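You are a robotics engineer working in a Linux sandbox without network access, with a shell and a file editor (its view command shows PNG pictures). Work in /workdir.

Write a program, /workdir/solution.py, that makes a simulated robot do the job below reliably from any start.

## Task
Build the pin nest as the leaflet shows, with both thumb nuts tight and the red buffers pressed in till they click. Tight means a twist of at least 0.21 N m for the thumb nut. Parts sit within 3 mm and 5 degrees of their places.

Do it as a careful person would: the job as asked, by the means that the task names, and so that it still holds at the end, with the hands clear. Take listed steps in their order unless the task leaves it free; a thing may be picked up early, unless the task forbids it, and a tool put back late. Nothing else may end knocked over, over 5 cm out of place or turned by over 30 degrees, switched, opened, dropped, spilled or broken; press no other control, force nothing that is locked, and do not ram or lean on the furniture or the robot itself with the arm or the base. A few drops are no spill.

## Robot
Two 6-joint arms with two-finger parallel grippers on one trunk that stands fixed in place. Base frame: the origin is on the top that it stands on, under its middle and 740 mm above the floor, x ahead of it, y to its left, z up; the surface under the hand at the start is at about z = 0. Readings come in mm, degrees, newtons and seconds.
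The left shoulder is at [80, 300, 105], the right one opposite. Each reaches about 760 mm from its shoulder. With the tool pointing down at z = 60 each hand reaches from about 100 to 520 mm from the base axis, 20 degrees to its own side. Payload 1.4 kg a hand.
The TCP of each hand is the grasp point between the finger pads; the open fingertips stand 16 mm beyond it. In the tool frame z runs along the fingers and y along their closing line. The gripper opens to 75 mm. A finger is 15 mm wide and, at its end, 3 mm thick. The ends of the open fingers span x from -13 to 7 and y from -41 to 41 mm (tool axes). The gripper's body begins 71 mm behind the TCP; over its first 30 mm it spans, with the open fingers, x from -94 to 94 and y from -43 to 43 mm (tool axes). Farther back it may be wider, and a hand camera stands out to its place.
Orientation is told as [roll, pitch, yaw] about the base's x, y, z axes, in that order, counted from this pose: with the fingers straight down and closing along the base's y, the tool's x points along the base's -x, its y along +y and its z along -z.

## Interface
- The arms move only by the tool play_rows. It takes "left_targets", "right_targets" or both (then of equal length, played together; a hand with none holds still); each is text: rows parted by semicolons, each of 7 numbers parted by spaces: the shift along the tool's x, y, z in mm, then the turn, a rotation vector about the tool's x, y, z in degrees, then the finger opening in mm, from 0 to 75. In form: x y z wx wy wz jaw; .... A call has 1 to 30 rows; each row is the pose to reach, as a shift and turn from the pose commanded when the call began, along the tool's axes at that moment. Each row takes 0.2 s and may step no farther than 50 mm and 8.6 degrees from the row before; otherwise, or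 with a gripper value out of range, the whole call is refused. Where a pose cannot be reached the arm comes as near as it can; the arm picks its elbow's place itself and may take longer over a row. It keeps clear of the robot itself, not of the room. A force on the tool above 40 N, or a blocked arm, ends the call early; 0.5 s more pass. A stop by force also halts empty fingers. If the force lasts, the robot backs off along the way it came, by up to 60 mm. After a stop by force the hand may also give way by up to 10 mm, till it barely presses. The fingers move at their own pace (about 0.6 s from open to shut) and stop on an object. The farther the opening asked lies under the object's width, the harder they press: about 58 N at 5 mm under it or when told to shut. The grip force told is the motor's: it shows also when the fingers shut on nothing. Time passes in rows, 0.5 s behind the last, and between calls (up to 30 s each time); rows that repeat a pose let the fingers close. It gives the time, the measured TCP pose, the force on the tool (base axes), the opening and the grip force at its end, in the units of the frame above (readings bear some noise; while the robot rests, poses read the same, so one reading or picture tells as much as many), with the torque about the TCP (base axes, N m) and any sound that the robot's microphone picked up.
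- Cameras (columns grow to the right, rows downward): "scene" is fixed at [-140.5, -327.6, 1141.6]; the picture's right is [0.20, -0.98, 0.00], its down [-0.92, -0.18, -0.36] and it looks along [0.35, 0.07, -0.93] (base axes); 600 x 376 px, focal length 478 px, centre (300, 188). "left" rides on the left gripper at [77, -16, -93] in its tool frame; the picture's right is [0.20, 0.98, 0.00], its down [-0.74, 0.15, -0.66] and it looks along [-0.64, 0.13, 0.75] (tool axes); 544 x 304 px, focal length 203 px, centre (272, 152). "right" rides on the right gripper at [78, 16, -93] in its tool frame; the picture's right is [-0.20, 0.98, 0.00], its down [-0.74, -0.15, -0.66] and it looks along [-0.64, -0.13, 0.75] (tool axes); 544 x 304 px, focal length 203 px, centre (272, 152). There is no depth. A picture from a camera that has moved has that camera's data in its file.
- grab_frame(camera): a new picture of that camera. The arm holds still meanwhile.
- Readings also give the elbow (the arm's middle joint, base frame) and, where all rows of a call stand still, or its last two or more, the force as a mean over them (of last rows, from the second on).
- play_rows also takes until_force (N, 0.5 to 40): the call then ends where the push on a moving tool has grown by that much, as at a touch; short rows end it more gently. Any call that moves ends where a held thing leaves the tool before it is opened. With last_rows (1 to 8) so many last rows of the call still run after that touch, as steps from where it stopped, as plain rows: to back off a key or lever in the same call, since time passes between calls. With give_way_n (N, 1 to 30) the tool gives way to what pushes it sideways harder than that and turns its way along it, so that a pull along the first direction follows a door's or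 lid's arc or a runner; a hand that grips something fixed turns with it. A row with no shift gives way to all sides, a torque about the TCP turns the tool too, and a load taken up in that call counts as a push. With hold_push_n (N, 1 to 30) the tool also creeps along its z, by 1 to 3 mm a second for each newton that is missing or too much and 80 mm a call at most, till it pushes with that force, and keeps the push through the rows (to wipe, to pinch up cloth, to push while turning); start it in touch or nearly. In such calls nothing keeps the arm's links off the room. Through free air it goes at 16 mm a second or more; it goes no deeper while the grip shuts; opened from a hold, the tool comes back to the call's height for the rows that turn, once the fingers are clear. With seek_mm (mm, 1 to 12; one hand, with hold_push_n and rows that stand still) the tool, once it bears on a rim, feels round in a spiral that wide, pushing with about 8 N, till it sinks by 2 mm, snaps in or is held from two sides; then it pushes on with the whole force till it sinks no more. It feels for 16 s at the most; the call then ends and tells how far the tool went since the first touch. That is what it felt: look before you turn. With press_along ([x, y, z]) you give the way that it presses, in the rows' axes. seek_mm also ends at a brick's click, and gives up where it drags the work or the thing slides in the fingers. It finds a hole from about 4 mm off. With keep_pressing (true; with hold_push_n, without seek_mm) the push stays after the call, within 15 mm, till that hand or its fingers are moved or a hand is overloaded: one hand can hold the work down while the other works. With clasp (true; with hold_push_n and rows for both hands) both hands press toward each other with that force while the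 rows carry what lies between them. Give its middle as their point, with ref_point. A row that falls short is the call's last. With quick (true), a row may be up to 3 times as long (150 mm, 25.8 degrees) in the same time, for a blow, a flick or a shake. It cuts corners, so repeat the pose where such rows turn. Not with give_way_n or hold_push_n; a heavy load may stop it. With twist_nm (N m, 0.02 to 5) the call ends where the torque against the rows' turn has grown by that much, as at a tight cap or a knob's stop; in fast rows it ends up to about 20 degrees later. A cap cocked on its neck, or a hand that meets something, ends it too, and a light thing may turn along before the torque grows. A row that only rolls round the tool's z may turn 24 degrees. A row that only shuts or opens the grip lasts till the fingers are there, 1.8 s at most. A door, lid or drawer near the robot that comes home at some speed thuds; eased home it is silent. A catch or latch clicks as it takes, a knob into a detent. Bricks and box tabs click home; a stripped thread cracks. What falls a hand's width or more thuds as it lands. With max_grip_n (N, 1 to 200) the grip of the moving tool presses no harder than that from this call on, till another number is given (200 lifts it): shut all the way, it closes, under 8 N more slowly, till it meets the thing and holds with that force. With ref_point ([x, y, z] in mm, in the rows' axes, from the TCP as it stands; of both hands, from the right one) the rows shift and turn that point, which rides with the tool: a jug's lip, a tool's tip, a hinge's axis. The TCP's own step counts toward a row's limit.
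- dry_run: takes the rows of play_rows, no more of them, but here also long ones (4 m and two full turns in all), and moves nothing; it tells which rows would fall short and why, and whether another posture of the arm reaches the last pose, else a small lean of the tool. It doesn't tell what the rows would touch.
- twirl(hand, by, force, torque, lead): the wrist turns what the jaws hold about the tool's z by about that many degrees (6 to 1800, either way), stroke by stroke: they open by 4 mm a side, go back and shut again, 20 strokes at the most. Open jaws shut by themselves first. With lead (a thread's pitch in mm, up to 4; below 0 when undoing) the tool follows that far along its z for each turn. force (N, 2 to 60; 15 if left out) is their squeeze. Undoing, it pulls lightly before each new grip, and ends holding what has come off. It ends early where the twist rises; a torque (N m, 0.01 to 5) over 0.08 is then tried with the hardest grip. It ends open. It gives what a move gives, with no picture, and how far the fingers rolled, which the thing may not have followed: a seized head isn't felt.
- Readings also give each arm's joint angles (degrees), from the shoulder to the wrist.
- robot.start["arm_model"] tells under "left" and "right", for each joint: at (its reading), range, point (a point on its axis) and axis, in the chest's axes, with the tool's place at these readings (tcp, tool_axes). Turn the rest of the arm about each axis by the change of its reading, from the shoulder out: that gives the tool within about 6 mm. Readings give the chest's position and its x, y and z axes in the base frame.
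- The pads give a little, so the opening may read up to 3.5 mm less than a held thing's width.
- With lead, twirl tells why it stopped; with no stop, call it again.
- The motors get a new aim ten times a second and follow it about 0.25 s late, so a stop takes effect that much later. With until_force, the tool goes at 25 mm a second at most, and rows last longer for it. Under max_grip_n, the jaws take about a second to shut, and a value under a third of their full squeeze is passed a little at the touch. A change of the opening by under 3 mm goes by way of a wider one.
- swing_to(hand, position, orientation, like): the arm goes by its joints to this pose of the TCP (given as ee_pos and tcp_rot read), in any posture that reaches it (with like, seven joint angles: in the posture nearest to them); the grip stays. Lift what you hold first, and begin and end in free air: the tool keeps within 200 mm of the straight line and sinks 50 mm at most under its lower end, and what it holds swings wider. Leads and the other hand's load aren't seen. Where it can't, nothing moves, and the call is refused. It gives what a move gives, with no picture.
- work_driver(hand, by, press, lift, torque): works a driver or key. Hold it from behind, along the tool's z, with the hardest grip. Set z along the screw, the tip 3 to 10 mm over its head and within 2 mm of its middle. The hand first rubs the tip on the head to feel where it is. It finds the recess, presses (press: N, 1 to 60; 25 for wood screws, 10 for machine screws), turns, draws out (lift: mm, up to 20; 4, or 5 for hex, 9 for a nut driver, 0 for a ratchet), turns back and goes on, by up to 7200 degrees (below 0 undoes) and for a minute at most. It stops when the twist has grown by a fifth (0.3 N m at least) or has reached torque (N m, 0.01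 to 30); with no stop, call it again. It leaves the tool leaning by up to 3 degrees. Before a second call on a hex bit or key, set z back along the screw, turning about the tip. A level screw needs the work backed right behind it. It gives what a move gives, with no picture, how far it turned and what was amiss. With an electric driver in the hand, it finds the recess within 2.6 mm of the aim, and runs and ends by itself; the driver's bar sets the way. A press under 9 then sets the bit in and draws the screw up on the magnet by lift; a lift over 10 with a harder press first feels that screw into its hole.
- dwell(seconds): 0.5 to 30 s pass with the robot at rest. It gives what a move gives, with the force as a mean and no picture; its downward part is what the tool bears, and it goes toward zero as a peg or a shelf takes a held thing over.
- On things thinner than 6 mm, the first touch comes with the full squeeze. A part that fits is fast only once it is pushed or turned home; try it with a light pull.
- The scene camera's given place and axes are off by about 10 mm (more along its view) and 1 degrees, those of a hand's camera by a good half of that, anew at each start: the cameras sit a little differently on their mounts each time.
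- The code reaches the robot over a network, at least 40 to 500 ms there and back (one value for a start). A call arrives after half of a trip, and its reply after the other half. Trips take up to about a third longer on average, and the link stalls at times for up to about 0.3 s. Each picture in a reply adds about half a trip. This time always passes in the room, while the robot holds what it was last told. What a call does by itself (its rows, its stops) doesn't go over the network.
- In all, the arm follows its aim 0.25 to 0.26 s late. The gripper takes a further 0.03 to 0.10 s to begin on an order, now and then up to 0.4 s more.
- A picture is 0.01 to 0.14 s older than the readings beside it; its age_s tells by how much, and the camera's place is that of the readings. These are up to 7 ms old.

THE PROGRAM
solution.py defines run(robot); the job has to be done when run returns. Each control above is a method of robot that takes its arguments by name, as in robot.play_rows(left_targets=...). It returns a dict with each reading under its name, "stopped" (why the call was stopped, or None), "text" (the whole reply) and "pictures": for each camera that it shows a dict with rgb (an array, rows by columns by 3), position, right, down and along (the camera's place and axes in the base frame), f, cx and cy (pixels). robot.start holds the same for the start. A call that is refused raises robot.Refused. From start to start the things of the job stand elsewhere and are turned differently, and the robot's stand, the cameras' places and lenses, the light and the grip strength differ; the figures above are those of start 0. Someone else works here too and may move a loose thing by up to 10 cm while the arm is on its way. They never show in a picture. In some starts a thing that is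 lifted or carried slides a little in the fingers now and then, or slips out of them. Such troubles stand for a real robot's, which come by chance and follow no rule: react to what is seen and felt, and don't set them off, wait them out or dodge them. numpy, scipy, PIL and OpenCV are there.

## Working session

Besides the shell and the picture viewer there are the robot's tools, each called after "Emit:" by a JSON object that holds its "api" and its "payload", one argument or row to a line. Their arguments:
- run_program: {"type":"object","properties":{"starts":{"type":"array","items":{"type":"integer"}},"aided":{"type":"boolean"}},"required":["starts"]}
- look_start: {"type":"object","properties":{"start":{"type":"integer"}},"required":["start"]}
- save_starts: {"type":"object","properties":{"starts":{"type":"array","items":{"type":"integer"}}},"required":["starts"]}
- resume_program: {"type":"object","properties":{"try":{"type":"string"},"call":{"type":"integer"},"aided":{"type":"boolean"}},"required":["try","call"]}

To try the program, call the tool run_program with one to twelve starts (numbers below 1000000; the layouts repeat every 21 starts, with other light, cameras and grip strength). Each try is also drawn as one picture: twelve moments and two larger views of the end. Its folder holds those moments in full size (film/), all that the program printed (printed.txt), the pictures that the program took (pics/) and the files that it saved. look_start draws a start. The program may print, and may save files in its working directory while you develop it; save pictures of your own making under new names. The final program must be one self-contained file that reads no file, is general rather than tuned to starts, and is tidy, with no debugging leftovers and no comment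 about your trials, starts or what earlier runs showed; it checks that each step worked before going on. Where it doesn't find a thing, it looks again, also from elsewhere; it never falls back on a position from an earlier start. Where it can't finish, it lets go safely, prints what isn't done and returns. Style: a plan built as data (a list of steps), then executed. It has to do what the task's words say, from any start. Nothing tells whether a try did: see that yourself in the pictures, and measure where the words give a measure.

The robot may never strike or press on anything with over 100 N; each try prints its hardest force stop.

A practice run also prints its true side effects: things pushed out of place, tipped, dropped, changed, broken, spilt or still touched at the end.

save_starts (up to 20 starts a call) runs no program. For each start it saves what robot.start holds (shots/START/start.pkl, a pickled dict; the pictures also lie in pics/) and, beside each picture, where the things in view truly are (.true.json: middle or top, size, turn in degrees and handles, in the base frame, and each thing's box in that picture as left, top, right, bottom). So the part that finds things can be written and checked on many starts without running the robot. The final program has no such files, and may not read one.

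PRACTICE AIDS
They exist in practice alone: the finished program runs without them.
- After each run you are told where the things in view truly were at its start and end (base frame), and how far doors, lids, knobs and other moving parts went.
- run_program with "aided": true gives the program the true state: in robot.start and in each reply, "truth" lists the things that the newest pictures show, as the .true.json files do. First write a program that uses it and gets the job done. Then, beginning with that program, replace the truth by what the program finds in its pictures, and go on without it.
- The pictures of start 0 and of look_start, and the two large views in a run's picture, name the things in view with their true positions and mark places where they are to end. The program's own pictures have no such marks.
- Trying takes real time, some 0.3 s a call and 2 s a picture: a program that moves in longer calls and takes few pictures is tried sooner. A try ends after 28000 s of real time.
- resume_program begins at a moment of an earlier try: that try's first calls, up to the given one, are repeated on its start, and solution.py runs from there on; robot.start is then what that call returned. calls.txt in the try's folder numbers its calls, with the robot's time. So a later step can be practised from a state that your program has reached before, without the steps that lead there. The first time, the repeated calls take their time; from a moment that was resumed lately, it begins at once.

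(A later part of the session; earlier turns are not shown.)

Emit:
{"api": "look_start", "payload": {
  "start": 7
}}

```text
time: 0.0
left_ee_pos: [397.0, 293.7, 114.6]
left_tcp_rot: [-0.8, 0.7, 0.1]
left_force: [0.5, 0.6, -0.4]
left_ft_torque: [-0.01, -0.01, 0.04]
left_gripper_width: 75.0
left_gripper_force: 0.0
left_joint angles: [0.6, 25.1, 0.0, 76.3, 79.3, 89.2, 0.7]
left_elbow: [192.1, 298.9, 344.0]
right_ee_pos: [397.9, -295.5, 121.8]
right_tcp_rot: [0.5, 1.2, -0.4]
right_force: [-0.3, -0.1, 0.0]
right_ft_torque: [0.05, -0.03, 0.0]
right_gripper_width: 75.0
right_gripper_force: 0.0
right_joint angles: [0.4, 25.9, 0.0, 73.6, 81.7, 89.5, 0.8]
right_elbow: [195.0, -299.0, 343.0]
chest position: [0.1, -0.1, 105.0]
chest axes: [[1.0, 0.0, 0.0], [0.0, 1.0, 0.0], [0.0, 0.0, 1.0]]
pictures: runs/003_start7/pics/000_scene.png, runs/003_start7/pics/000_right.png, runs/003_start7/pics/000_left.png
```

```bash
cd /workdir; python3 -c "
import json
seen={}
for s in range(21):
  for c in ['scene','left','right']:
    t=json.load(open(f'shots/{s}/pics/000_{c}.true.json'))
    for x in t['things']:
        k=(x['name'],x['tilt']>10)
        if k not in seen: seen[k]=1; print(s,c,x)
    if set(t)-{'things','time_s'}: print(t.keys())
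"; ls
```

```text
0 scene {'name': 'brass datum pin', 'centre': [163.0, 20.0, 35.0], 'size': [36.0, 36.0, 70.0], 'yaw': -61.0, 'tilt': 0, 'foot_top_z': [0.0, 70.0], 'box': [185, 205, 201, 222]}
0 scene {'name': 'steel nest pin', 'centre': [462.0, -312.0, 35.0], 'size': [36.0, 36.0, 70.0], 'yaw': -5.0, 'tilt': 0, 'foot_top_z': [0.0, 70.0]}
0 scene {'name': 'keeper plate', 'centre': [413.0, -600.0, 20.0], 'size': [222.0, 116.0, 8.0], 'yaw': -92.0, 'tilt': 0, 'foot_top_z': [16.0, 24.0], 'box': [407, 148, 496, 197]}
0 scene {'name': 'spacer sleeve', 'centre': [64.0, -455.0, 6.0], 'size': [20.0, 20.0, 12.0], 'yaw': -99.0, 'tilt': 0, 'foot_top_z': [0.0, 12.0], 'box': [369, 290, 378, 300]}
0 scene {'name': 'thumb nut', 'centre': [170.0, -349.0, 8.0], 'size': [28.0, 28.0, 15.0], 'yaw': -1.0, 'tilt': 0, 'foot_top_z': [0.0, 15.0], 'box': [332, 237, 344, 249]}
0 scene {'name': 'push-in buffer', 'centre': [272.0, -695.0, 15.0], 'size': [18.0, 18.0, 29.0], 'yaw': 123.0, 'tilt': 0, 'foot_top_z': [0.0, 29.0], 'box': [479, 227, 489, 236]}
0 scene {'name': 'window cover', 'centre': [385.0, 330.0, 8.0], 'size': [108.0, 108.0, 15.0], 'yaw': -90.0, 'tilt': 0, 'foot_top_z': [0.0, 15.0], 'box': [90, 101, 130, 136]}
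0 scene {'name': 'white light module', 'centre': [350.0, 215.0, 15.0], 'size': [20.0, 20.0, 22.0], 'yaw': -90.0, 'tilt': 0, 'foot_top_z': [4.0, 27.0], 'box': [139, 130, 149, 140]}
1 scene {'name': 'steel nest pin', 'centre': [118.0, 458.0, 16.0], 'size': [36.0, 36.0, 70.0], 'yaw': 77.0, 'tilt': 99, 'foot_top_z': [-11.0, 42.0], 'box': [190, 109, 201, 121]}
1 scene {'name': 'plate rest', 'centre': [400.0, -147.0, 8.0], 'size': [110.0, 80.0, 16.0], 'yaw': -83.0, 'tilt': 0, 'foot_top_z': [0.0, 16.0], 'box': [404, 199, 440, 218]}
1 scene {'name': 'buffer holder', 'centre': [245.0, -235.0, 8.0], 'size': [40.0, 96.0, 15.0], 'yaw': -90.0, 'tilt': 0, 'foot_top_z': [0.0, 15.0], 'box': [390, 263, 423, 298]}
2 scene {'name': 'red light module', 'centre': [350.0, 365.0, 15.0], 'size': [20.0, 20.0, 22.0], 'yaw': -90.0, 'tilt': 0, 'foot_top_z': [4.0, 27.0], 'box': [107, 291, 122, 307]}
3 scene {'name': 'nest base', 'centre': [310.0, -300.0, 24.0], 'size': [224.0, 126.0, 47.0], 'yaw': -90.0, 'tilt': 0, 'foot_top_z': [0.0, 47.0], 'box': [299, 161, 373, 212]}
6 scene {'name': 'pin holder', 'centre': [300.0, 260.0, 9.0], 'size': [164.0, 164.0, 18.0], 'yaw': -90.0, 'tilt': 0, 'foot_top_z': [0.0, 18.0], 'box': [231, 202, 287, 217]}
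7 scene {'name': 'module holder', 'centre': [300.0, 290.0, 5.0], 'size': [88.0, 140.0, 9.0], 'yaw': -90.0, 'tilt': 0, 'foot_top_z': [0.0, 9.0], 'box': [102, 272, 159, 350]}
8 scene {'name': 'leaflet', 'centre': [591.0, 248.0, 133.0], 'size': [420.0, 193.0, 265.0], 'yaw': -89.0, 'tilt': 0, 'foot_top_z': [0.0, 265.0], 'box': [204, 3, 363, 99]}
10 scene {'name': 'brass datum pin', 'centre': [503.0, 114.0, 16.0], 'size': [36.0, 36.0, 70.0], 'yaw': -83.0, 'tilt': 99, 'foot_top_z': [-15.0, 46.0], 'box': [105, 201, 129, 223]}
pics
runs
shots
start0
v
```

View /workdir/runs/003_start7/pics/000_scene.png

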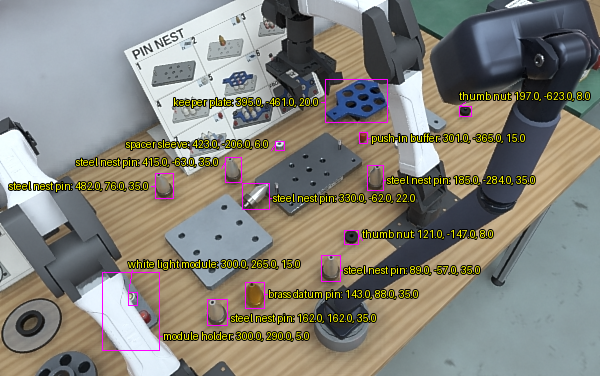

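```bash
cd /workdir; python3 -c "
import cv2,numpy as np
im=cv2.imread('shots/7/pics/000_scene.png')
cv2.imwrite('v/a.png',cv2.resize(im[0:300,110:420],None,fx=5,fy=5,interpolation=cv2.INTER_CUBIC))
"
```

```text
(no output)
```

View /workdir/v/a.png

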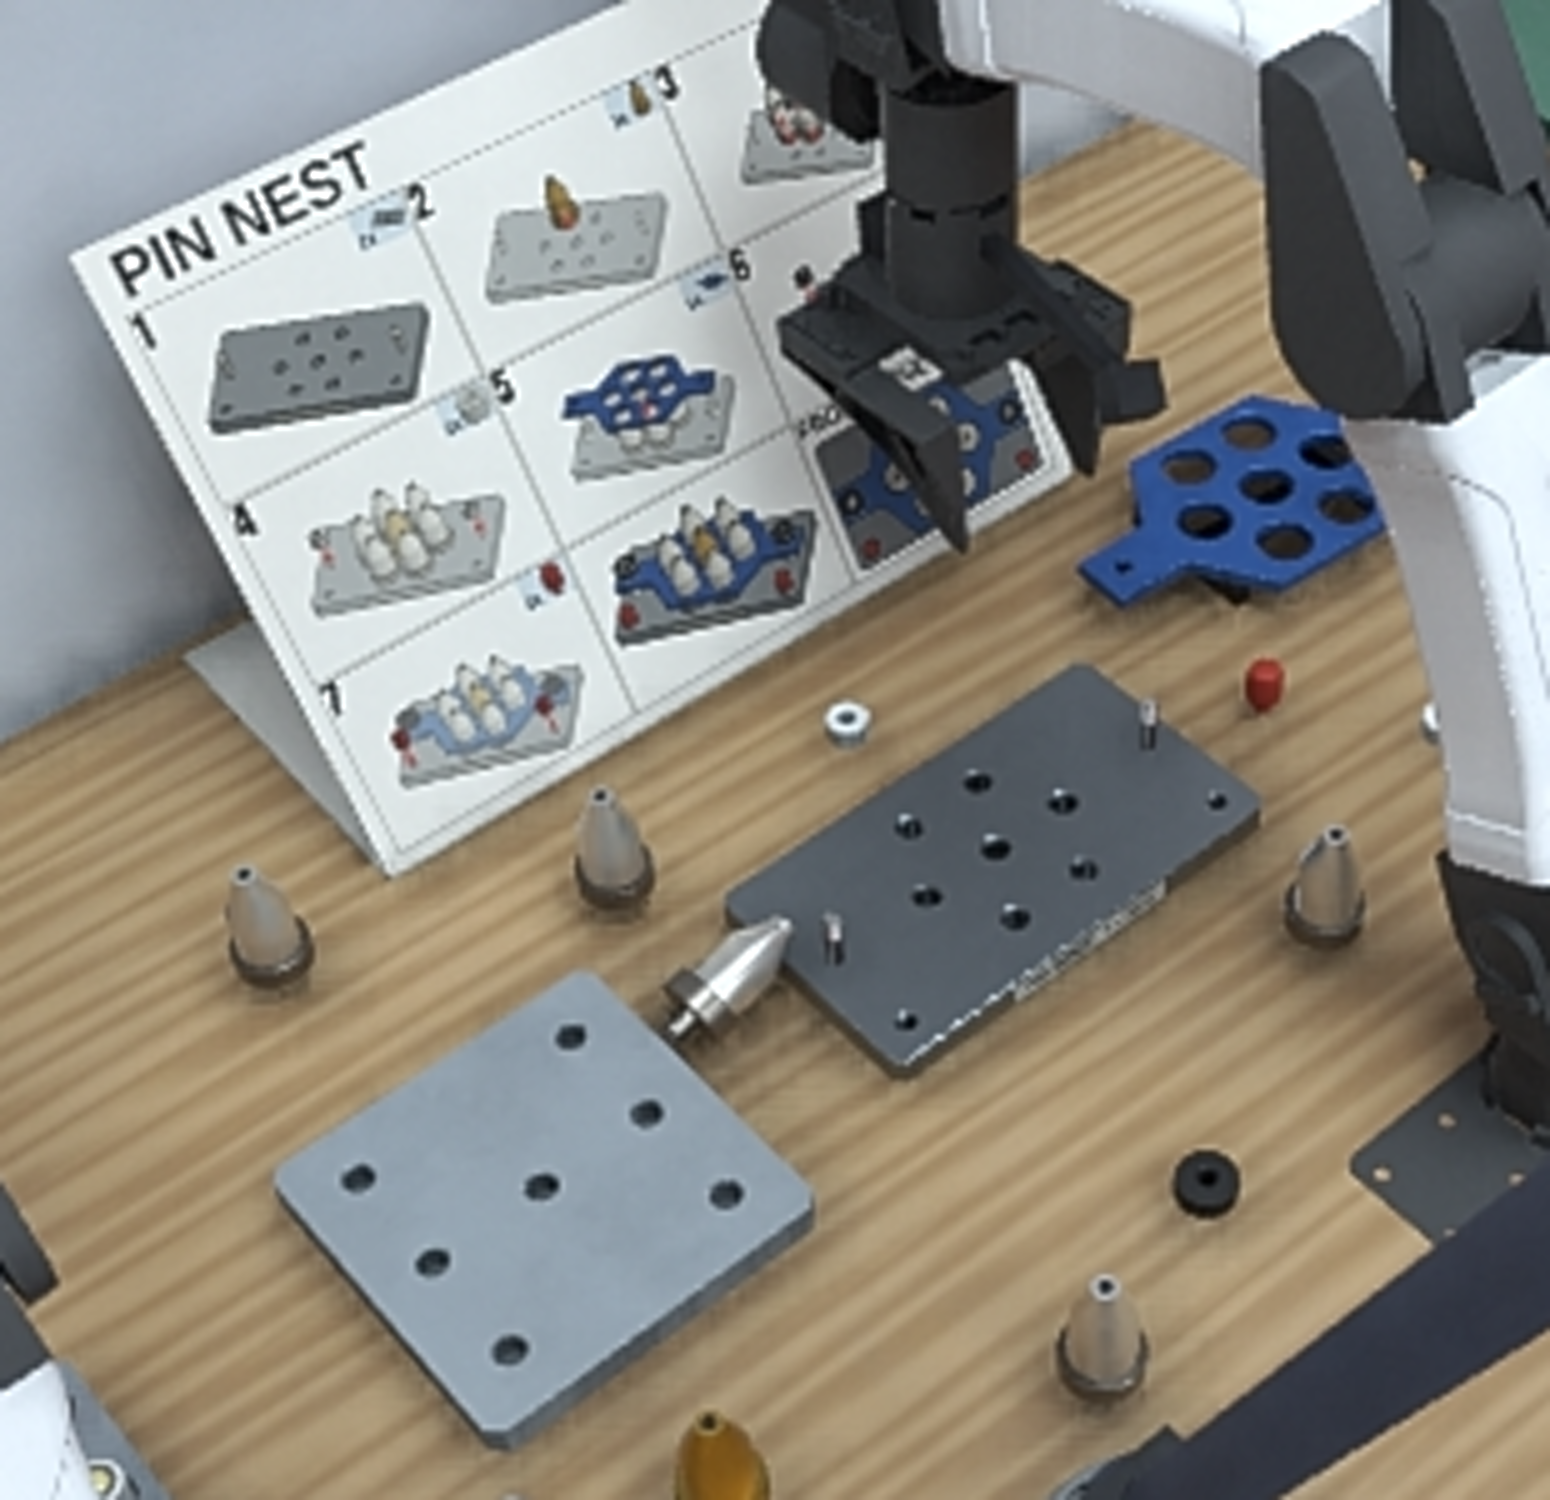

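```bash
cd /workdir; python3 -c "
import cv2,scipy,numpy;print(cv2.__version__,scipy.__version__,numpy.__version__)"; pip list 2>/dev/null | head -30; which gcc g++ cc
cat > solution.py <<'EOF'
import numpy as np, pickle, os, time, sys
from scipy.spatial.transform import Rotation as Rot
def run(robot):
    print(os.getcwd(), sys.path, os.path.exists('/workdir/shots'))
    log=[]
    def show(tag,r):
        print('---',tag); print(r['text']); print({k:v for k,v in r.items() if k not in('text','pictures','truth','arm_model')}.keys(), list(r.get('pictures',{})))
        log.append((tag,r))
    show('start',robot.start)
    def go(p,o,pic=True):
        try:
            r=robot.swing_to(hand='right',position=list(p),orientation=list(o)); show(f'swing {p} {o}',r)
        except robot.Refused as e:
            print('refused',p,o,e); return
        if pic: show('pic',robot.grab_frame(camera='right'))
    go((350,-200,200),(0,0,0))
    go((420,-200,220),(0,-20,0))
    go((300,-200,150),(0,20,0))
    go((300,-200,100),(0,0,0))
    r=robot.play_rows(right_targets='0 0 10 0 0 0 75; 0 0 20 0 0 0 30'); show('rows',r)
    r=robot.play_rows(right_targets='0 0 -10 0 0 0 0; 0 0 -20 0 0 0 0;0 0 -20 0 0 0 0;0 0 -20 0 0 0 0'); show('rows',r)
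    show('pic',robot.grab_frame(camera='right'))
    r=robot.dry_run(right_targets='-400 0 0 0 0 0 75'); show('dry',r)
    pickle.dump(log,open('log.pkl','wb'))
EOF
```

```text
4.12.0 1.16.1 2.3.5which: no gcc in (/usr/local/sbin:/usr/local/bin:/usr/sbin:/usr/bin:/sbin:/bin)
which: no g++ in (/usr/local/sbin:/usr/local/bin:/usr/sbin:/usr/bin:/sbin:/bin)
which: no cc in (/usr/local/sbin:/usr/local/bin:/usr/sbin:/usr/bin:/sbin:/bin)
```

Emit:
{"api": "run_program", "payload": {
  "starts": [7],
  "aided": true
}}

```text
start 7: the program ran to its end; ended at 6 s after 10 calls; force stops 0; side effects: none; picture: runs/004_start7/film.png
truly, at the start (base frame, mm): brass datum pin middle [143.0, 88.0, 35.0], turned 128.0 degrees; steel nest pin middle [162.0, 162.0, 35.0], turned -90.0 degrees; steel nest pin middle [482.0, 76.0, 35.0], turned 55.0 degrees; steel nest pin middle [89.0, -57.0, 35.0], turned 46.0 degrees; steel nest pin middle [185.0, -284.0, 35.0], turned 62.0 degrees; steel nest pin middle [415.0, -63.0, 35.0], turned 172.0 degrees; steel nest pin middle [330.0, -62.0, 22.0], turned -175.0 degrees; keeper plate middle [395.0, -461.0, 20.0], turned -93.0 degrees; spacer sleeve middle [423.0, -206.0, 6.0], turned -79.0 degrees; thumb nut middle [121.0, -147.0, 8.0], turned -178.0 degrees; thumb nut middle [197.0, -623.0, 8.0], turned -125.0 degrees; push-in buffer middle [301.0, -365.0, 15.0], turned -158.0 degrees; white light module middle [350.0, 315.0, 15.0], turned -90.0 degrees; red light module middle [350.0, 265.0, 15.0], turned -90.0 degrees; white light module middle [300.0, 265.0, 15.0], turned -90.0 degrees; module holder middle [300.0, 290.0, 5.0], turned -90.0 degrees
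truly, at the end (base frame, mm): brass datum pin middle [143.0, 88.0, 35.0], turned 128.0 degrees; steel nest pin middle [162.0, 162.0, 35.0], turned -90.0 degrees; steel nest pin middle [482.0, 76.0, 35.0], turned 55.0 degrees; steel nest pin middle [89.0, -57.0, 35.0], turned 46.0 degrees; steel nest pin middle [185.0, -284.0, 35.0], turned 62.0 degrees; steel nest pin middle [415.0, -63.0, 35.0], turned 172.0 degrees; steel nest pin middle [330.0, -62.0, 22.0], turned -175.0 degrees; keeper plate middle [395.0, -461.0, 20.0], turned -93.0 degrees; spacer sleeve middle [233.0, -417.0, 6.0], turned 83.0 degrees; spacer sleeve middle [423.0, -206.0, 6.0], turned -79.0 degrees; thumb nut middle [121.0, -147.0, 8.0], turned -178.0 degrees; thumb nut middle [197.0, -623.0, 8.0], turned -125.0 degrees; push-in buffer middle [301.0, -365.0, 15.0], turned -158.0 degrees; nest base middle [310.0, -200.0, 24.0], turned -90.0 degrees; white light module middle [350.0, 315.0, 15.0], turned -90.0 degrees; red light module middle [350.0, 265.0, 15.0], turned -90.0 degrees
joint angles: [0.6, 25.1, 0.0, 76.3, 79.2, 89.2, 0.7]
left_elbow: [191.9, 298.0, 343.8]
right_ee_pos: [301.8, -201.7, 82.2]
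right_tcp_rot: [-0.5, 0.1, 0.1]
right_force: [3.9, 1.1, 1.8]
right_ft_torque: [-0.07, 0.01, 0.05]
right_gripper_width: 30.4
right_gripper_force: 0.0
right_joint angles: [19.2, 7.6, 0.0, 106.3, 66.4, 90.4, 19.1]
right_elbow: [111.9, -282.0, 367.0]
right joints allow a turn about the tool's z of: [100.0, -140.0]
chest position: [0.1, -0.1, 105.0]
chest axes: [[1.0, 0.0, 0.0], [0.0, 1.0, 0.0], [0.0, 0.0, 1.0]]
dict_keys(['stopped', 'time', 'left_ee_pos', 'left_tcp_rot', 'left_force', 'left_ft_torque', 'left_gripper_width', 'left_gripper_force', 'left_joint angles', 'left_elbow', 'right_ee_pos', 'right_tcp_rot', 'right_force', 'right_ft_torque', 'right_gripper_width', 'right_gripper_force', 'right_joint angles', 'right_elbow', "right joints allow a turn about the tool's z of", 'chest position', 'chest axes']) []
--- rows
time: 5.4
left_ee_pos: [397.0, 293.4, 114.6]
left_tcp_rot: [-0.8, 0.7, 0.0]
left_force: [0.2, 0.3, -1.0]
left_mean force: [-0.1, 0.08, 0.02]
left_ft_torque: [0.03, -0.01, 0.0]
left_gripper_width: 75.0
left_gripper_force: 0.0
left_joint angles: [0.7, 25.1, 0.0, 76.3, 79.2, 89.2, 0.7]
left_elbow: [191.9, 298.0, 343.8]
right_ee_pos: [298.4, -202.4, 92.1]
right_tcp_rot: [-0.7, 1.2, 0.1]
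right_force: [1.8, -0.9, -3.1]
right_mean force: [0.29, -1.15, -3.06]
right_ft_torque: [-0.02, -0.06, 0.06]
right_gripper_width: 0.0
right_gripper_force: 39.7
right_joint angles: [19.3, 7.6, 0.0, 104.2, 69.6, 90.3, 19.1]
right_elbow: [111.9, -282.0, 367.0]
right joints allow a turn about the tool's z of: [100.0, -140.0]
chest position: [0.1, -0.1, 105.0]
chest axes: [[1.0, 0.0, 0.0], [0.0, 1.0, 0.0], [0.0, 0.0, 1.0]]
dict_keys(['stopped', 'time', 'left_ee_pos', 'left_tcp_rot', 'left_force', 'left_mean force', 'left_ft_torque', 'left_gripper_width', 'left_gripper_force', 'left_joint angles', 'left_elbow', 'right_ee_pos', 'right_tcp_rot', 'right_force', 'right_mean force', 'right_ft_torque', 'right_gripper_width', 'right_gripper_force', 'right_joint angles', 'right_elbow', "right joints allow a turn about the tool's z of", 'chest position', 'chest axes']) []
--- pic
taken
dict_keys(['stopped', 'taken']) ['right']
--- dry
right hand would fall short: row 1 (row 1: joint 4 at its end (1 is at the shoulder); short by 237.0 mm and 0.0 degrees; no clear posture reaches the last pose from here)
dict_keys(['stopped', 'right hand would fall short']) []
```

```bash
cd /workdir; ls -R runs/004_start7 | head -50; cat runs/004_start7/calls.txt; head -3 runs/004_start7/printed.txt; grep -E "^---|right_ee|right_tcp|right_joint|time|refused" runs/004_start7/printed.txt
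```

```text
runs/004_start7:
calls.txt
film
film.png
log.pkl
pics
printed.txt
solution.py

runs/004_start7/film:
00_0s.png
01_0s.png
02_0s.png
03_5s.png
04_5s.png
05_5s.png
06_5s.png
07_5s.png
08_5s.png
09_6s.png
10_6s.png
11_6s.png

runs/004_start7/pics:
000_left.json
000_left.png
000_right.json
000_right.png
000_scene.json
000_scene.png
003_right.json
003_right.png
006_right.json
006_right.png
010_right.json
010_right.png
1 1.0 s swing_to
2 1.1 s grab_frame
3 2.5 s swing_to
4 2.5 s grab_frame
5 4.0 s play_rows
6 5.4 s play_rows
7 5.5 s grab_frame
8 5.6 s dry_run
--- start
time: 0.0
--- start
time: 0.0
right_ee_pos: [397.9, -295.5, 121.8]
right_tcp_rot: [0.5, 1.2, -0.4]
right_joint angles: [0.4, 25.9, 0.0, 73.6, 81.7, 89.5, 0.8]
dict_keys(['stopped', 'time', 'left_ee_pos', 'left_tcp_rot', 'left_force', 'left_ft_torque', 'left_gripper_width', 'left_gripper_force', 'left_joint angles', 'left_elbow', 'right_ee_pos', 'right_tcp_rot', 'right_force', 'right_ft_torque', 'right_gripper_width', 'right_gripper_force', 'right_joint angles', 'right_elbow', 'chest position', 'chest axes']) ['scene', 'right', 'left']
refused (350, -200, 200) (0, 0, 0) it found no way there; nothing moved
--- swing (420, -200, 220) (0, -20, 0)
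time: 1.0
right_ee_pos: [420.4, -193.2, 221.7]
right_tcp_rot: [1.1, -20.4, 2.5]
right_joint angles: [16.7, 18.8, 0.0, 59.7, 81.4, 93.9, 13.3]
dict_keys(['stopped', 'time', 'left_ee_pos', 'left_tcp_rot', 'left_force', 'left_ft_torque', 'left_gripper_width', 'left_gripper_force', 'left_joint angles', 'left_elbow', 'right_ee_pos', 'right_tcp_rot', 'right_force', 'right_ft_torque', 'right_gripper_width', 'right_gripper_force', 'right_joint angles', 'right_elbow', 'chest position', 'chest axes']) []
--- pic
refused (300, -200, 150) (0, 20, 0) it found no way there; nothing moved
--- swing (300, -200, 100) (0, 0, 0)
time: 2.5
right_ee_pos: [298.2, -204.5, 98.1]
right_tcp_rot: [-1.2, 1.8, 0.5]
right_joint angles: [19.1, 7.9, 0.0, 102.6, 71.6, 90.6, 18.6]
dict_keys(['stopped', 'time', 'left_ee_pos', 'left_tcp_rot', 'left_force', 'left_ft_torque', 'left_gripper_width', 'left_gripper_force', 'left_joint angles', 'left_elbow', 'right_ee_pos', 'right_tcp_rot', 'right_force', 'right_ft_torque', 'right_gripper_width', 'right_gripper_force', 'right_joint angles', 'right_elbow', 'chest position', 'chest axes']) []
--- pic
--- rows
time: 4.0
right_ee_pos: [301.8, -201.7, 82.2]
right_tcp_rot: [-0.5, 0.1, 0.1]
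right_joint angles: [19.2, 7.6, 0.0, 106.3, 66.4, 90.4, 19.1]
dict_keys(['stopped', 'time', 'left_ee_pos', 'left_tcp_rot', 'left_force', 'left_ft_torque', 'left_gripper_width', 'left_gripper_force', 'left_joint angles', 'left_elbow', 'right_ee_pos', 'right_tcp_rot', 'right_force', 'right_ft_torque', 'right_gripper_width', 'right_gripper_force', 'right_joint angles', 'right_elbow', "right joints allow a turn about the tool's z of", 'chest position', 'chest axes']) []
--- rows
time: 5.4
right_ee_pos: [298.4, -202.4, 92.1]
right_tcp_rot: [-0.7, 1.2, 0.1]
right_joint angles: [19.3, 7.6, 0.0, 104.2, 69.6, 90.3, 19.1]
dict_keys(['stopped', 'time', 'left_ee_pos', 'left_tcp_rot', 'left_force', 'left_mean force', 'left_ft_torque', 'left_gripper_width', 'left_gripper_force', 'left_joint angles', 'left_elbow', 'right_ee_pos', 'right_tcp_rot', 'right_force', 'right_mean force', 'right_ft_torque', 'right_gripper_width', 'right_gripper_force', 'right_joint angles', 'right_elbow', "right joints allow a turn about the tool's z of", 'chest position', 'chest axes']) []
--- pic
--- dry
```

View /workdir/runs/004_start7/film.png

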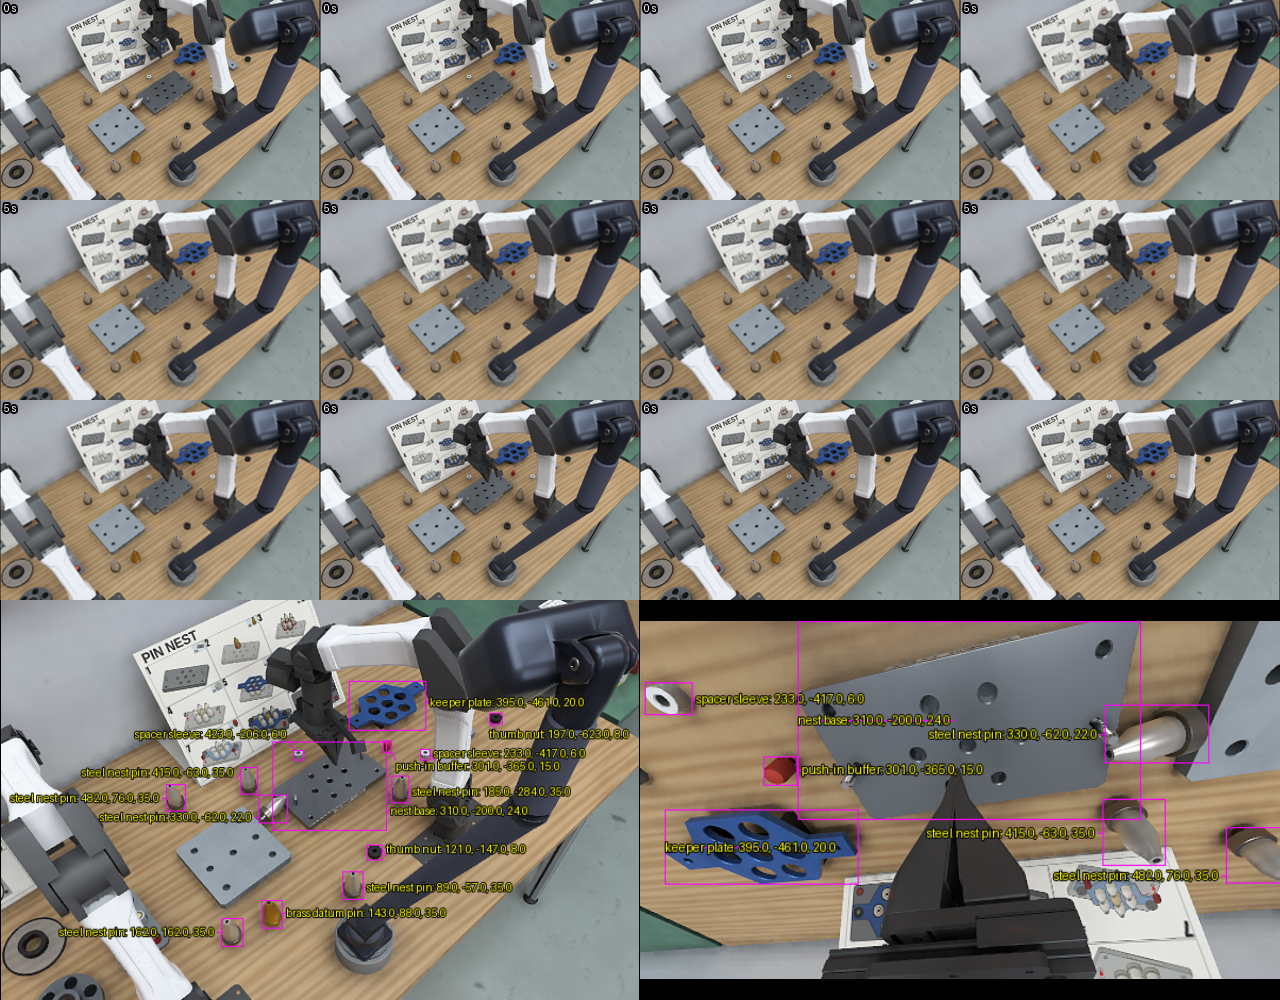

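```bash
cd /workdir; mkdir -p dev; cat > dev/mont.py <<'EOF'
import sys,cv2,numpy as np,os
def mont(files,out,scale=1.5,cols=2,rot=False,crop=None):
    ims=[]
    for f in files:
        im=cv2.imread(f) if isinstance(f,str) else f
        if crop: im=im[crop[1]:crop[3],crop[0]:crop[2]]
        if rot: im=im[::-1,::-1]
        im=cv2.resize(im,None,fx=scale,fy=scale,interpolation=cv2.INTER_CUBIC)
        if isinstance(f,str): cv2.putText(im,os.path.basename(f)[:-4],(3,14),0,0.5,(255,0,255),1)
        ims.append(im)
    h=max(i.shape[0] for i in ims); w=max(i.shape[1] for i in ims)
    ims=[cv2.copyMakeBorder(i,0,h-i.shape[0],0,w-i.shape[1],0) for i in ims]
    while len(ims)%cols: ims.append(ims[0]*0)
    cv2.imwrite(out,np.vstack([np.hstack(ims[i:i+cols]) for i in range(0,len(ims),cols)]))
if __name__=='__main__':
    a=sys.argv[1:]
    mont(a[2:],'/workdir/v/a.png',float(a[0]),int(a[1]))
EOF
python3 dev/mont.py 2.5 1 runs/004_start7/pics/003_right.png runs/004_start7/pics/006_right.png
```

```text
(no output)
```

View /workdir/v/a.png

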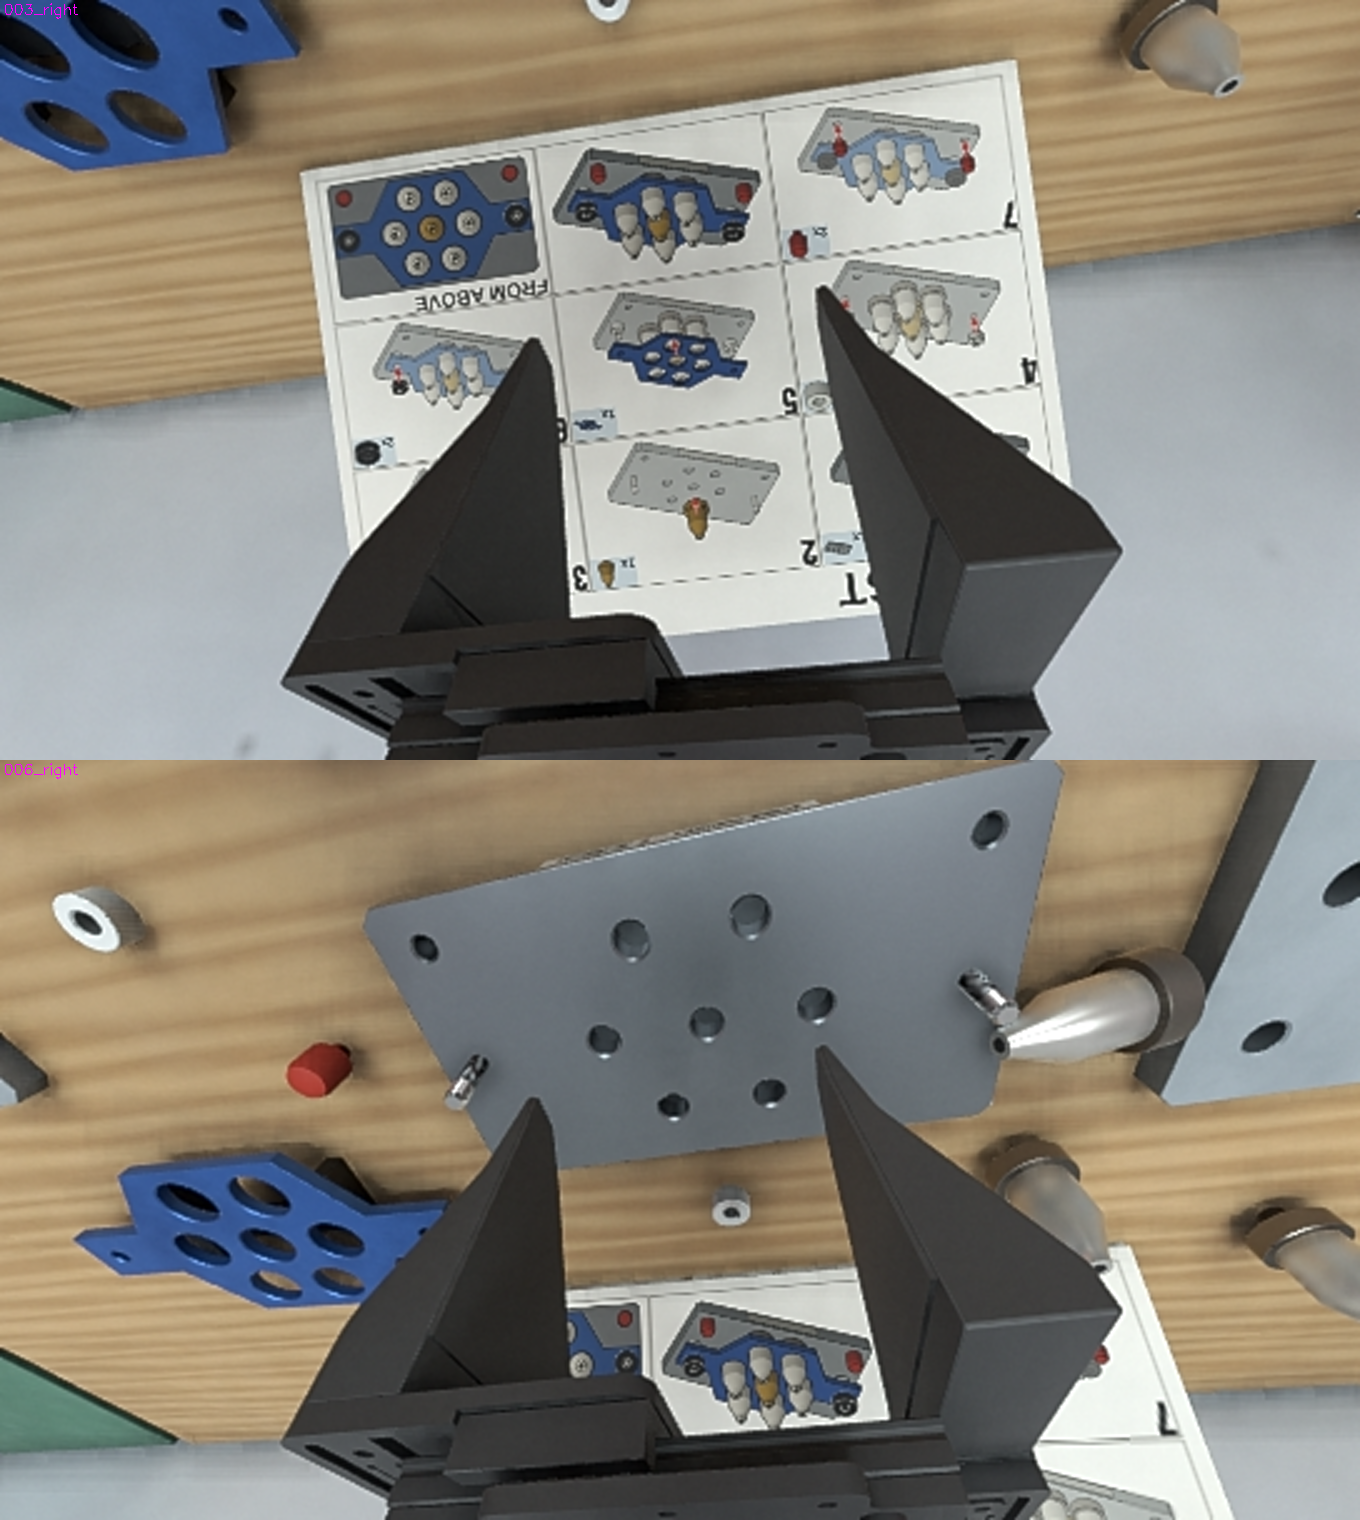

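```bash
cd /workdir; cat > dev/geo0.py <<'EOF'
import pickle,numpy as np
from scipy.spatial.transform import Rotation as Rot
np.set_printoptions(precision=3,suppress=True,linewidth=150)
for s in [0,7,14,17]:
  d=pickle.load(open(f'/workdir/shots/{s}/start.pkl','rb'))
  for h in ['left','right']:
    m=d['arm_model'][h]
    P=np.array(m['point']);A=np.array(m['axis']);at=np.array(m['at'])
    # undo the joints from the wrist to the shoulder
    R=np.eye(3);t=np.zeros(3)
    idx=[0,1,3,4,5,6]
    ref=np.array([0,0,0,90,90,90,0.])
    out=[]
    for i in idx:
        p=R@P[i]+t;a=R@A[i]
        out.append((p,a))
        Rj=Rot.from_rotvec(a/np.linalg.norm(a)*np.radians(ref[i]-at[i])).as_matrix()
        R=Rj@R;t=Rj@(t-p)+p
    print(s,h,*[o[0] for o in out],'tcp',R@np.array(m['tcp'])+t)
    if s==0: print(*[o[1] for o in out],(R@np.array(m['tool_axes']).T).T)
    p=d['pictures'][h]
    Rt=Rot.from_euler('xyz',d[h+'_tcp_rot'],degrees=True).as_matrix()@np.diag([-1,1,-1])
    print('   cam',Rt.T@(p['position']-d[h+'_ee_pos']),Rt.T@p['right'],Rt.T@p['down'],Rt.T@p['along'], np.abs(Rt-np.array(m['tool_axes']).T).max())
EOF
python3 dev/geo0.py
```

```text
0 left [ 60.  300.  -40.9] [ 80.001 299.992   0.   ] [ 79.942 299.961 264.066] [324.938 299.979 324.042] [364.477 300.052 250.032] [324.929 299.975 214.733] tcp [280.944 300.011  83.674]
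[ 0.  0. -1.] [-0.  1.  0.] [-0.  1. -0.] [-0.  1. -0.] [1. 0. 0.] [-0. -0.  1.] [[-1. -0. -0.]
 [-0.  1.  0.]
 [ 0.  0. -1.]]
   cam [ 76.561 -15.384 -93.447] [0.204 0.979 0.   ] [-0.738  0.154 -0.657] [-0.644  0.134  0.754] 0.0008287900583215206
0 right [  60.  -300.   -40.9] [  80.001 -299.971    0.   ] [  79.942 -299.962  264.056] [ 325.021 -299.914  323.972] [ 364.492 -299.94   250.036] [ 324.991 -299.936  214.754] tcp [ 280.937 -300.021   83.671]
[0. 0. 1.] [-0.  1.  0.] [-0.  1. -0.] [-0.  1.  0.] [-1. -0.  0.] [-0. -0. -1.] [[-1. -0.  0.]
 [-0.  1.  0.]
 [-0. -0. -1.]]
   cam [ 77.811  16.156 -94.119] [-0.201  0.979 -0.001] [-0.738 -0.153 -0.657] [-0.644 -0.132  0.754] 0.0006747935952503923
7 left [ 60.  300.  -40.9] [ 80.001 300.013   0.   ] [ 79.96  299.999 263.992] [325.043 299.983 323.994] [364.551 299.994 250.071] [324.981 300.042 214.783] tcp [280.997 299.948  83.716]
   cam [ 77.271 -14.871 -93.264] [0.201 0.98  0.   ] [-0.739  0.152 -0.657] [-0.643  0.132  0.754] 0.0006611383368857332
7 right [  60.  -300.   -40.9] [  80.001 -299.947    0.   ] [  79.941 -299.988  264.056] [ 325.006 -299.932  324.013] [ 364.439 -300.01   250.01 ] [ 324.959 -300.005  214.688] tcp [ 280.953 -299.936   83.744]
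   cam [ 77.802  15.695 -94.358] [-0.204  0.979  0.001] [-0.738 -0.153 -0.658] [-0.644 -0.135  0.753] 0.0007725217563156403
14 left [ 60.  300.  -40.9] [ 80.001 299.961   0.   ] [ 80.033 299.961 264.065] [325.032 299.984 323.96 ] [364.505 299.993 249.971] [324.964 300.008 214.748] tcp [280.987 300.009  83.743]
   cam [ 78.218 -15.507 -93.535] [ 0.201  0.98  -0.   ] [-0.739  0.151 -0.656] [-0.643  0.132  0.754] 0.0005755080509013029
14 right [  60.  -300.   -40.9] [  79.994 -299.927    0.   ] [  80.076 -299.965  264.02 ] [ 325.04  -300.008  324.055] [ 364.541 -300.033  249.982] [ 325.02  -300.047  214.753] tcp [ 281.037 -299.987   83.738]
   cam [ 77.118  15.742 -94.386] [-0.205  0.979  0.001] [-0.739 -0.154 -0.656] [-0.642 -0.135  0.755] 0.0007139264849642946
17 left [ 60.  300.  -40.9] [ 80.001 299.961   0.   ] [ 80.002 299.968 264.033] [324.984 299.992 324.052] [364.492 300.001 250.029] [325.021 300.02  214.743] tcp [281.027 299.979  83.784]
   cam [ 76.329 -16.421 -93.235] [0.202 0.98  0.001] [-0.738  0.153 -0.657] [-0.643  0.132  0.754] 0.0007741157659333867
17 right [  60.  -300.   -40.9] [  79.961 -300.006   -0.   ] [  80.001 -299.959  264.083] [ 324.967 -300.039  324.049] [ 364.477 -300.033  250.106] [ 324.992 -299.956  214.741] tcp [ 280.952 -299.975   83.762]
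   cam [ 77.999  16.531 -94.458] [-0.204  0.979 -0.001] [-0.737 -0.155 -0.658] [-0.644 -0.134  0.753] 0.0008073173118206788
```

```bash
cd /workdir; cat > dev/kin.py <<'EOF'
import numpy as np
from scipy.spatial.transform import Rotation as Rot
SIDE={'left':1,'right':-1}
LO=np.array([-148,-88,2,-88,2,-118.]);HI=np.array([173,118,175,88,178,118.])
FLIP=np.diag([-1.,1,-1])
def rx(a):
    c,s=np.cos(np.radians(a)),np.sin(np.radians(a));return np.array([[1,0,0],[0,c,-s],[0,s,c]])
def ry(a):
    c,s=np.cos(np.radians(a)),np.sin(np.radians(a));return np.array([[c,0,s],[0,1,0],[-s,0,c]])
def rz(a):
    c,s=np.cos(np.radians(a)),np.sin(np.radians(a));return np.array([[c,-s,0],[s,c,0],[0,0,1]])
def pose(R,p):
    T=np.eye(4);T[:3,:3]=R;T[:3,3]=p;return T
def inv(T):
    return pose(T[:3,:3].T,-T[:3,:3].T@T[:3,3])
def chain(side,q):
    s=SIDE[side]
    R1=rz(-s*q[0]);p0=np.array([60,300.*s,105]);p1=p0+R1@[20,0,0]
    R2=R1@ry(q[1]);p2=p1+R2@[0,0,264]
    R3=R2@ry(q[2]-90);p3=p2+R3@[245,0,60]
    R4=R3@ry(q[3]-90);p4=p3+R4@[0,0,-74]
    R5=R4@rx(s*(q[4]-90));R6=R5@rz(s*q[5])
    tcp=p4+R6@[-44,0,-166.3]
    pts=np.array([p0,p1,p2,p3,p4,p4]);ax=np.array([[0,0,-s],R1[:,1],R1[:,1],R1[:,1],s*R4[:,0],s*R5[:,2]])
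    return pose(R6@FLIP,tcp),pts,ax
def fk(side,q): return chain(side,q)[0]
def ik(side,T):
    s=SIDE[side];R=T[:3,:3]@FLIP
    w=T[:3,3]-R@[-44,0,-166.3]-[60,300*s,105]
    h=np.degrees(np.arctan2(w[1],w[0]));M=rz(-h)@R
    a=np.degrees(np.arcsin(np.clip(-M[1,2],-1,1)));pit=np.degrees(np.arctan2(M[0,2],M[2,2]))
    roll=np.degrees(np.arctan2(M[1,0],M[1,1]))
    r=np.hypot(w[0],w[1])-20+74*np.sin(np.radians(pit));z=w[2]+74*np.cos(np.radians(pit))
    d=np.hypot(r,z);L=np.hypot(245,60)
    c=(d*d-264**2-L*L)/(2*264*L)
    if abs(c)>1: return None
    e=np.arccos(c)
    q2=np.degrees(np.arctan2(r,z)-np.arctan2(L*np.sin(e),264+L*np.cos(e)))
    q3=np.degrees(e+np.arctan2(60,245))
    return np.array([-s*h,q2,q3,pit+180-q2-q3,90+s*a,s*roll])
def margin(q):
    return -1 if q is None else min((q-LO).min(),(HI-q).min())
def read_pose(r,side):
    return pose(Rot.from_euler('xyz',r[side+'_tcp_rot'],degrees=True).as_matrix()@FLIP,r[side+'_ee_pos'])
def read_q(r,side): return np.delete(np.array(r[side+'_joint angles'],float),2)
def cam_pose(p): 
    R=np.array([p['right'],p['down'],p['along']]).T
    u,_,v=np.linalg.svd(R);return pose(u@v,p['position'])
def tool(p,yaw=0,tilt=0,lean=0): return pose(rz(yaw)@ry(-tilt)@rx(lean)@FLIP,p)
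def rpy(T): return Rot.from_matrix(T[:3,:3]@FLIP).as_euler('xyz',degrees=True)
class Arm:
    def __init__(s,robot,side,log):
        s.robot,s.side,s.log=robot,side,log;s.r=robot.start;s.cmd=read_pose(s.r,side);s.jaw=75
    def swing(s,T):
        s.r=s.robot.swing_to(hand=s.side,position=[float(x) for x in T[:3,3]],orientation=[float(x) for x in rpy(T)]);s.cmd=T.copy()
        s.log.append(dict(kind='swing',side=s.side,cmd=T.copy(),r=s.r))
    def rows(s,Ts,jaw=None,**kw):
        if jaw is not None: s.jaw=jaw
        for i in range(0,len(Ts),30):
            out=[]
            for T in Ts[i:i+30]:
                D=inv(s.cmd)@T
                out.append(' '.join('%.3f'%x for x in [*D[:3,3],*Rot.from_matrix(D[:3,:3]).as_rotvec(degrees=True),s.jaw]))
            s.r=s.robot.play_rows(**{s.side+'_targets':';'.join(out)},**kw);s.cmd=T.copy()
            s.log.append(dict(kind='rows',side=s.side,cmd=T.copy(),r=s.r,kw=kw))
            if s.r['stopped']: print('STOPPED',s.r['stopped']);break
        return s.r
    def jpath(s,q1,q0=None,mm=40,deg=7):
        if q0 is None: q0=ik(s.side,s.cmd)
        for n in range(1,200):
            Ts=[fk(s.side,q0+(q1-q0)*k/n) for k in range(n+1)]
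            if all(np.linalg.norm(a[:3,3]-b[:3,3])<mm and np.degrees(Rot.from_matrix(a[:3,:3].T@b[:3,:3]).magnitude())<deg for a,b in zip(Ts,Ts[1:])): return Ts[1:]
    def goq(s,q,**kw): return s.rows(s.jpath(np.array(q,float)),**kw)
    def go(s,T,**kw): return s.goq(ik(s.side,T),**kw)
    def pic(s,cam=None):
        cam=cam or s.side
        r=s.robot.grab_frame(camera=cam)
        s.log.append(dict(kind='pic',side=cam,cmd=s.cmd.copy(),r=s.r,pic=r['pictures'][cam],truth=r.get('truth')))
        return r['pictures'][cam]
    @property
    def q(s): return read_q(s.r,s.side)
    @property
    def T(s): return read_pose(s.r,s.side)
EOF
cat > dev/t1.py <<'EOF'
from kin import *
import pickle
np.set_printoptions(precision=2,suppress=True,linewidth=150)
for tag,r in pickle.load(open('/workdir/runs/004_start7/log.pkl','rb')):
    if 'time' in r:
      for h in SIDE:
        q=read_q(r,h);T=fk(h,q);print(h,T[:3,3]-r[h+'_ee_pos'],rpy(T)-r[h+'_tcp_rot'],ik(h,read_pose(r,h))-q)
# reach
for tilt in [-20,0,10,20,30,40,50]:
    for z in [20,50,100,140,180,220]:
        ok=[r for r in range(60,760,5) if margin(ik('right',tool([60+r,-300,z],0,tilt)))>2]
        print(tilt,z,(ok[0],ok[-1]) if ok else None,end=' | ')
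    print()
EOF
cd dev; python3 t1.py
```

```text
left [ 0.04 -0.09  0.14] [ 0.01  0.01 -0.  ] [-0.02 -0.02  0.06 -0.05 -0.01 -0.02]
right [-0.08 -0.08  0.11] [-0.02  0.01 -0.  ] [ 0.    0.01  0.01 -0.03 -0.02  0.  ]
left [0.46 0.11 0.06] [ 0.01 -0.09  0.1 ] [ 0.02 -0.02  0.06  0.05 -0.01 -0.08]
right [-0.23 -0.01  0.19] [-0.07 -0.03  0.02] [-0.04  0.06 -0.03 -0.01 -0.08 -0.02]
left [ 0.44 -0.38  0.06] [ 0.01 -0.09 -0.  ] [-0.06 -0.02  0.06  0.05 -0.01 -0.06]
right [-0.03 -0.02  0.05] [-0.04 -0.   -0.01] [-0.02 -0.    0.01 -0.02 -0.04 -0.03]
left [0.46 0.21 0.06] [ 0.01 -0.09  0.1 ] [ 0.04 -0.02  0.06  0.05 -0.01 -0.06]
right [-0.26 -0.17 -0.1 ] [0.02 0.05 0.  ] [ 0.04  0.02 -0.06 -0.01  0.04  0.04]
left [ 0.44 -0.38  0.06] [ 0.01 -0.09 -0.  ] [-0.06 -0.02  0.06  0.05 -0.01 -0.06]
right [-0.09  0.19  0.02] [-0.04  0.02  0.1 ] [-0.07 -0.03  0.04 -0.04 -0.03  0.03]
-20 20 (60, 345) | -20 50 (60, 315) | -20 100 (65, 225) | -20 140 None | -20 180 None | -20 220 None | 
0 20 (60, 460) | 0 50 (60, 445) | 0 100 (60, 405) | 0 140 (100, 345) | 0 180 None | 0 220 None | 
10 20 (60, 505) | 10 50 (60, 495) | 10 100 (60, 470) | 10 140 (80, 430) | 10 180 (135, 375) | 10 220 None | 
20 20 (60, 550) | 20 50 (60, 540) | 20 100 (60, 520) | 20 140 (65, 495) | 20 180 (100, 460) | 20 220 (155, 405) | 
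30 20 (60, 595) | 30 50 (60, 585) | 30 100 (60, 565) | 30 140 (60, 545) | 30 180 (75, 515) | 30 220 (110, 485) | 
40 20 (105, 640) | 40 50 (90, 630) | 40 100 (75, 610) | 40 140 (75, 590) | 40 180 (75, 565) | 40 220 (80, 535) | 
50 20 (155, 680) | 50 50 (140, 670) | 50 100 (105, 655) | 50 140 (100, 640) | 50 180 (100, 615) | 50 220 (100, 590) | 
```

```bash
cd /workdir; cat > solution.py <<'EOF'
import sys,pickle,time
sys.path.insert(0,'/workdir/dev')
from kin import *
def run(robot):
    log=[];rng=np.random.default_rng(int(abs(robot.start['pictures']['scene']['position'][0]*10)))
    kp=[t for t in robot.start['truth'] if t['name']=='keeper plate'][0]
    by=round((kp['centre'][1]+290)/100)*100
    print('base y',by)
    arms={h:Arm(robot,h,log) for h in SIDE}
    t0=time.time()
    for h,a in arms.items():
        s=SIDE[h];n=0;home=a.q
        if abs(by-300*s)>420: continue
        a.goq([0,10,75,70,90,0])
        for it in range(20000):
            if n>=26: break
            p=np.array([310+rng.uniform(-170,60),by+rng.uniform(-130,130),rng.uniform(100,220)])
            head=np.degrees(np.arctan2(p[1]-300*s,p[0]-60))
            T=pose(rz(head)@ry(-rng.uniform(-10,30))@rx(rng.uniform(-25,25))@rz(rng.uniform(-90,90))@FLIP,p)
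            q=ik(h,T)
            if margin(q)<4: continue
            C=T@pose(np.array([[-.2*-s,.98,0],[-.74,.15*s,-.66],[-.64,.13*s,.75]]).T,[77,-16*s,-93])
            b=inv(C)@[310,by,12,1]
            if b[2]<50 or abs(b[0]/b[2])>0.6 or not -0.5<b[1]/b[2]<-0.1: continue
            ok=True
            for P in a.jpath(q):
                pts=(P@np.array([[0,0,16,1],[100,0,-80,1],[-94,43,-71,1],[-94,-43,-71,1],[0,45,16,1],[0,-45,16,1]]).T).T
                if pts[:,2].min()<88 or pts[:,0].max()>500 or np.hypot(pts[:,0],pts[:,1]).min()<110: ok=False
            if not ok: continue
            a.goq(q);a.pic();n+=1
            if n%4==0:
                for k in range(6):
                    a.goq(ik(h,a.cmd)+rng.normal(0,0.7,6))
                a.pic()
        a.goq([0,10,75,70,90,0])
    print('real',time.time()-t0)
    pickle.dump((robot.start,log),open('log.pkl','wb'))
EOF
```

```text
(no output)
```

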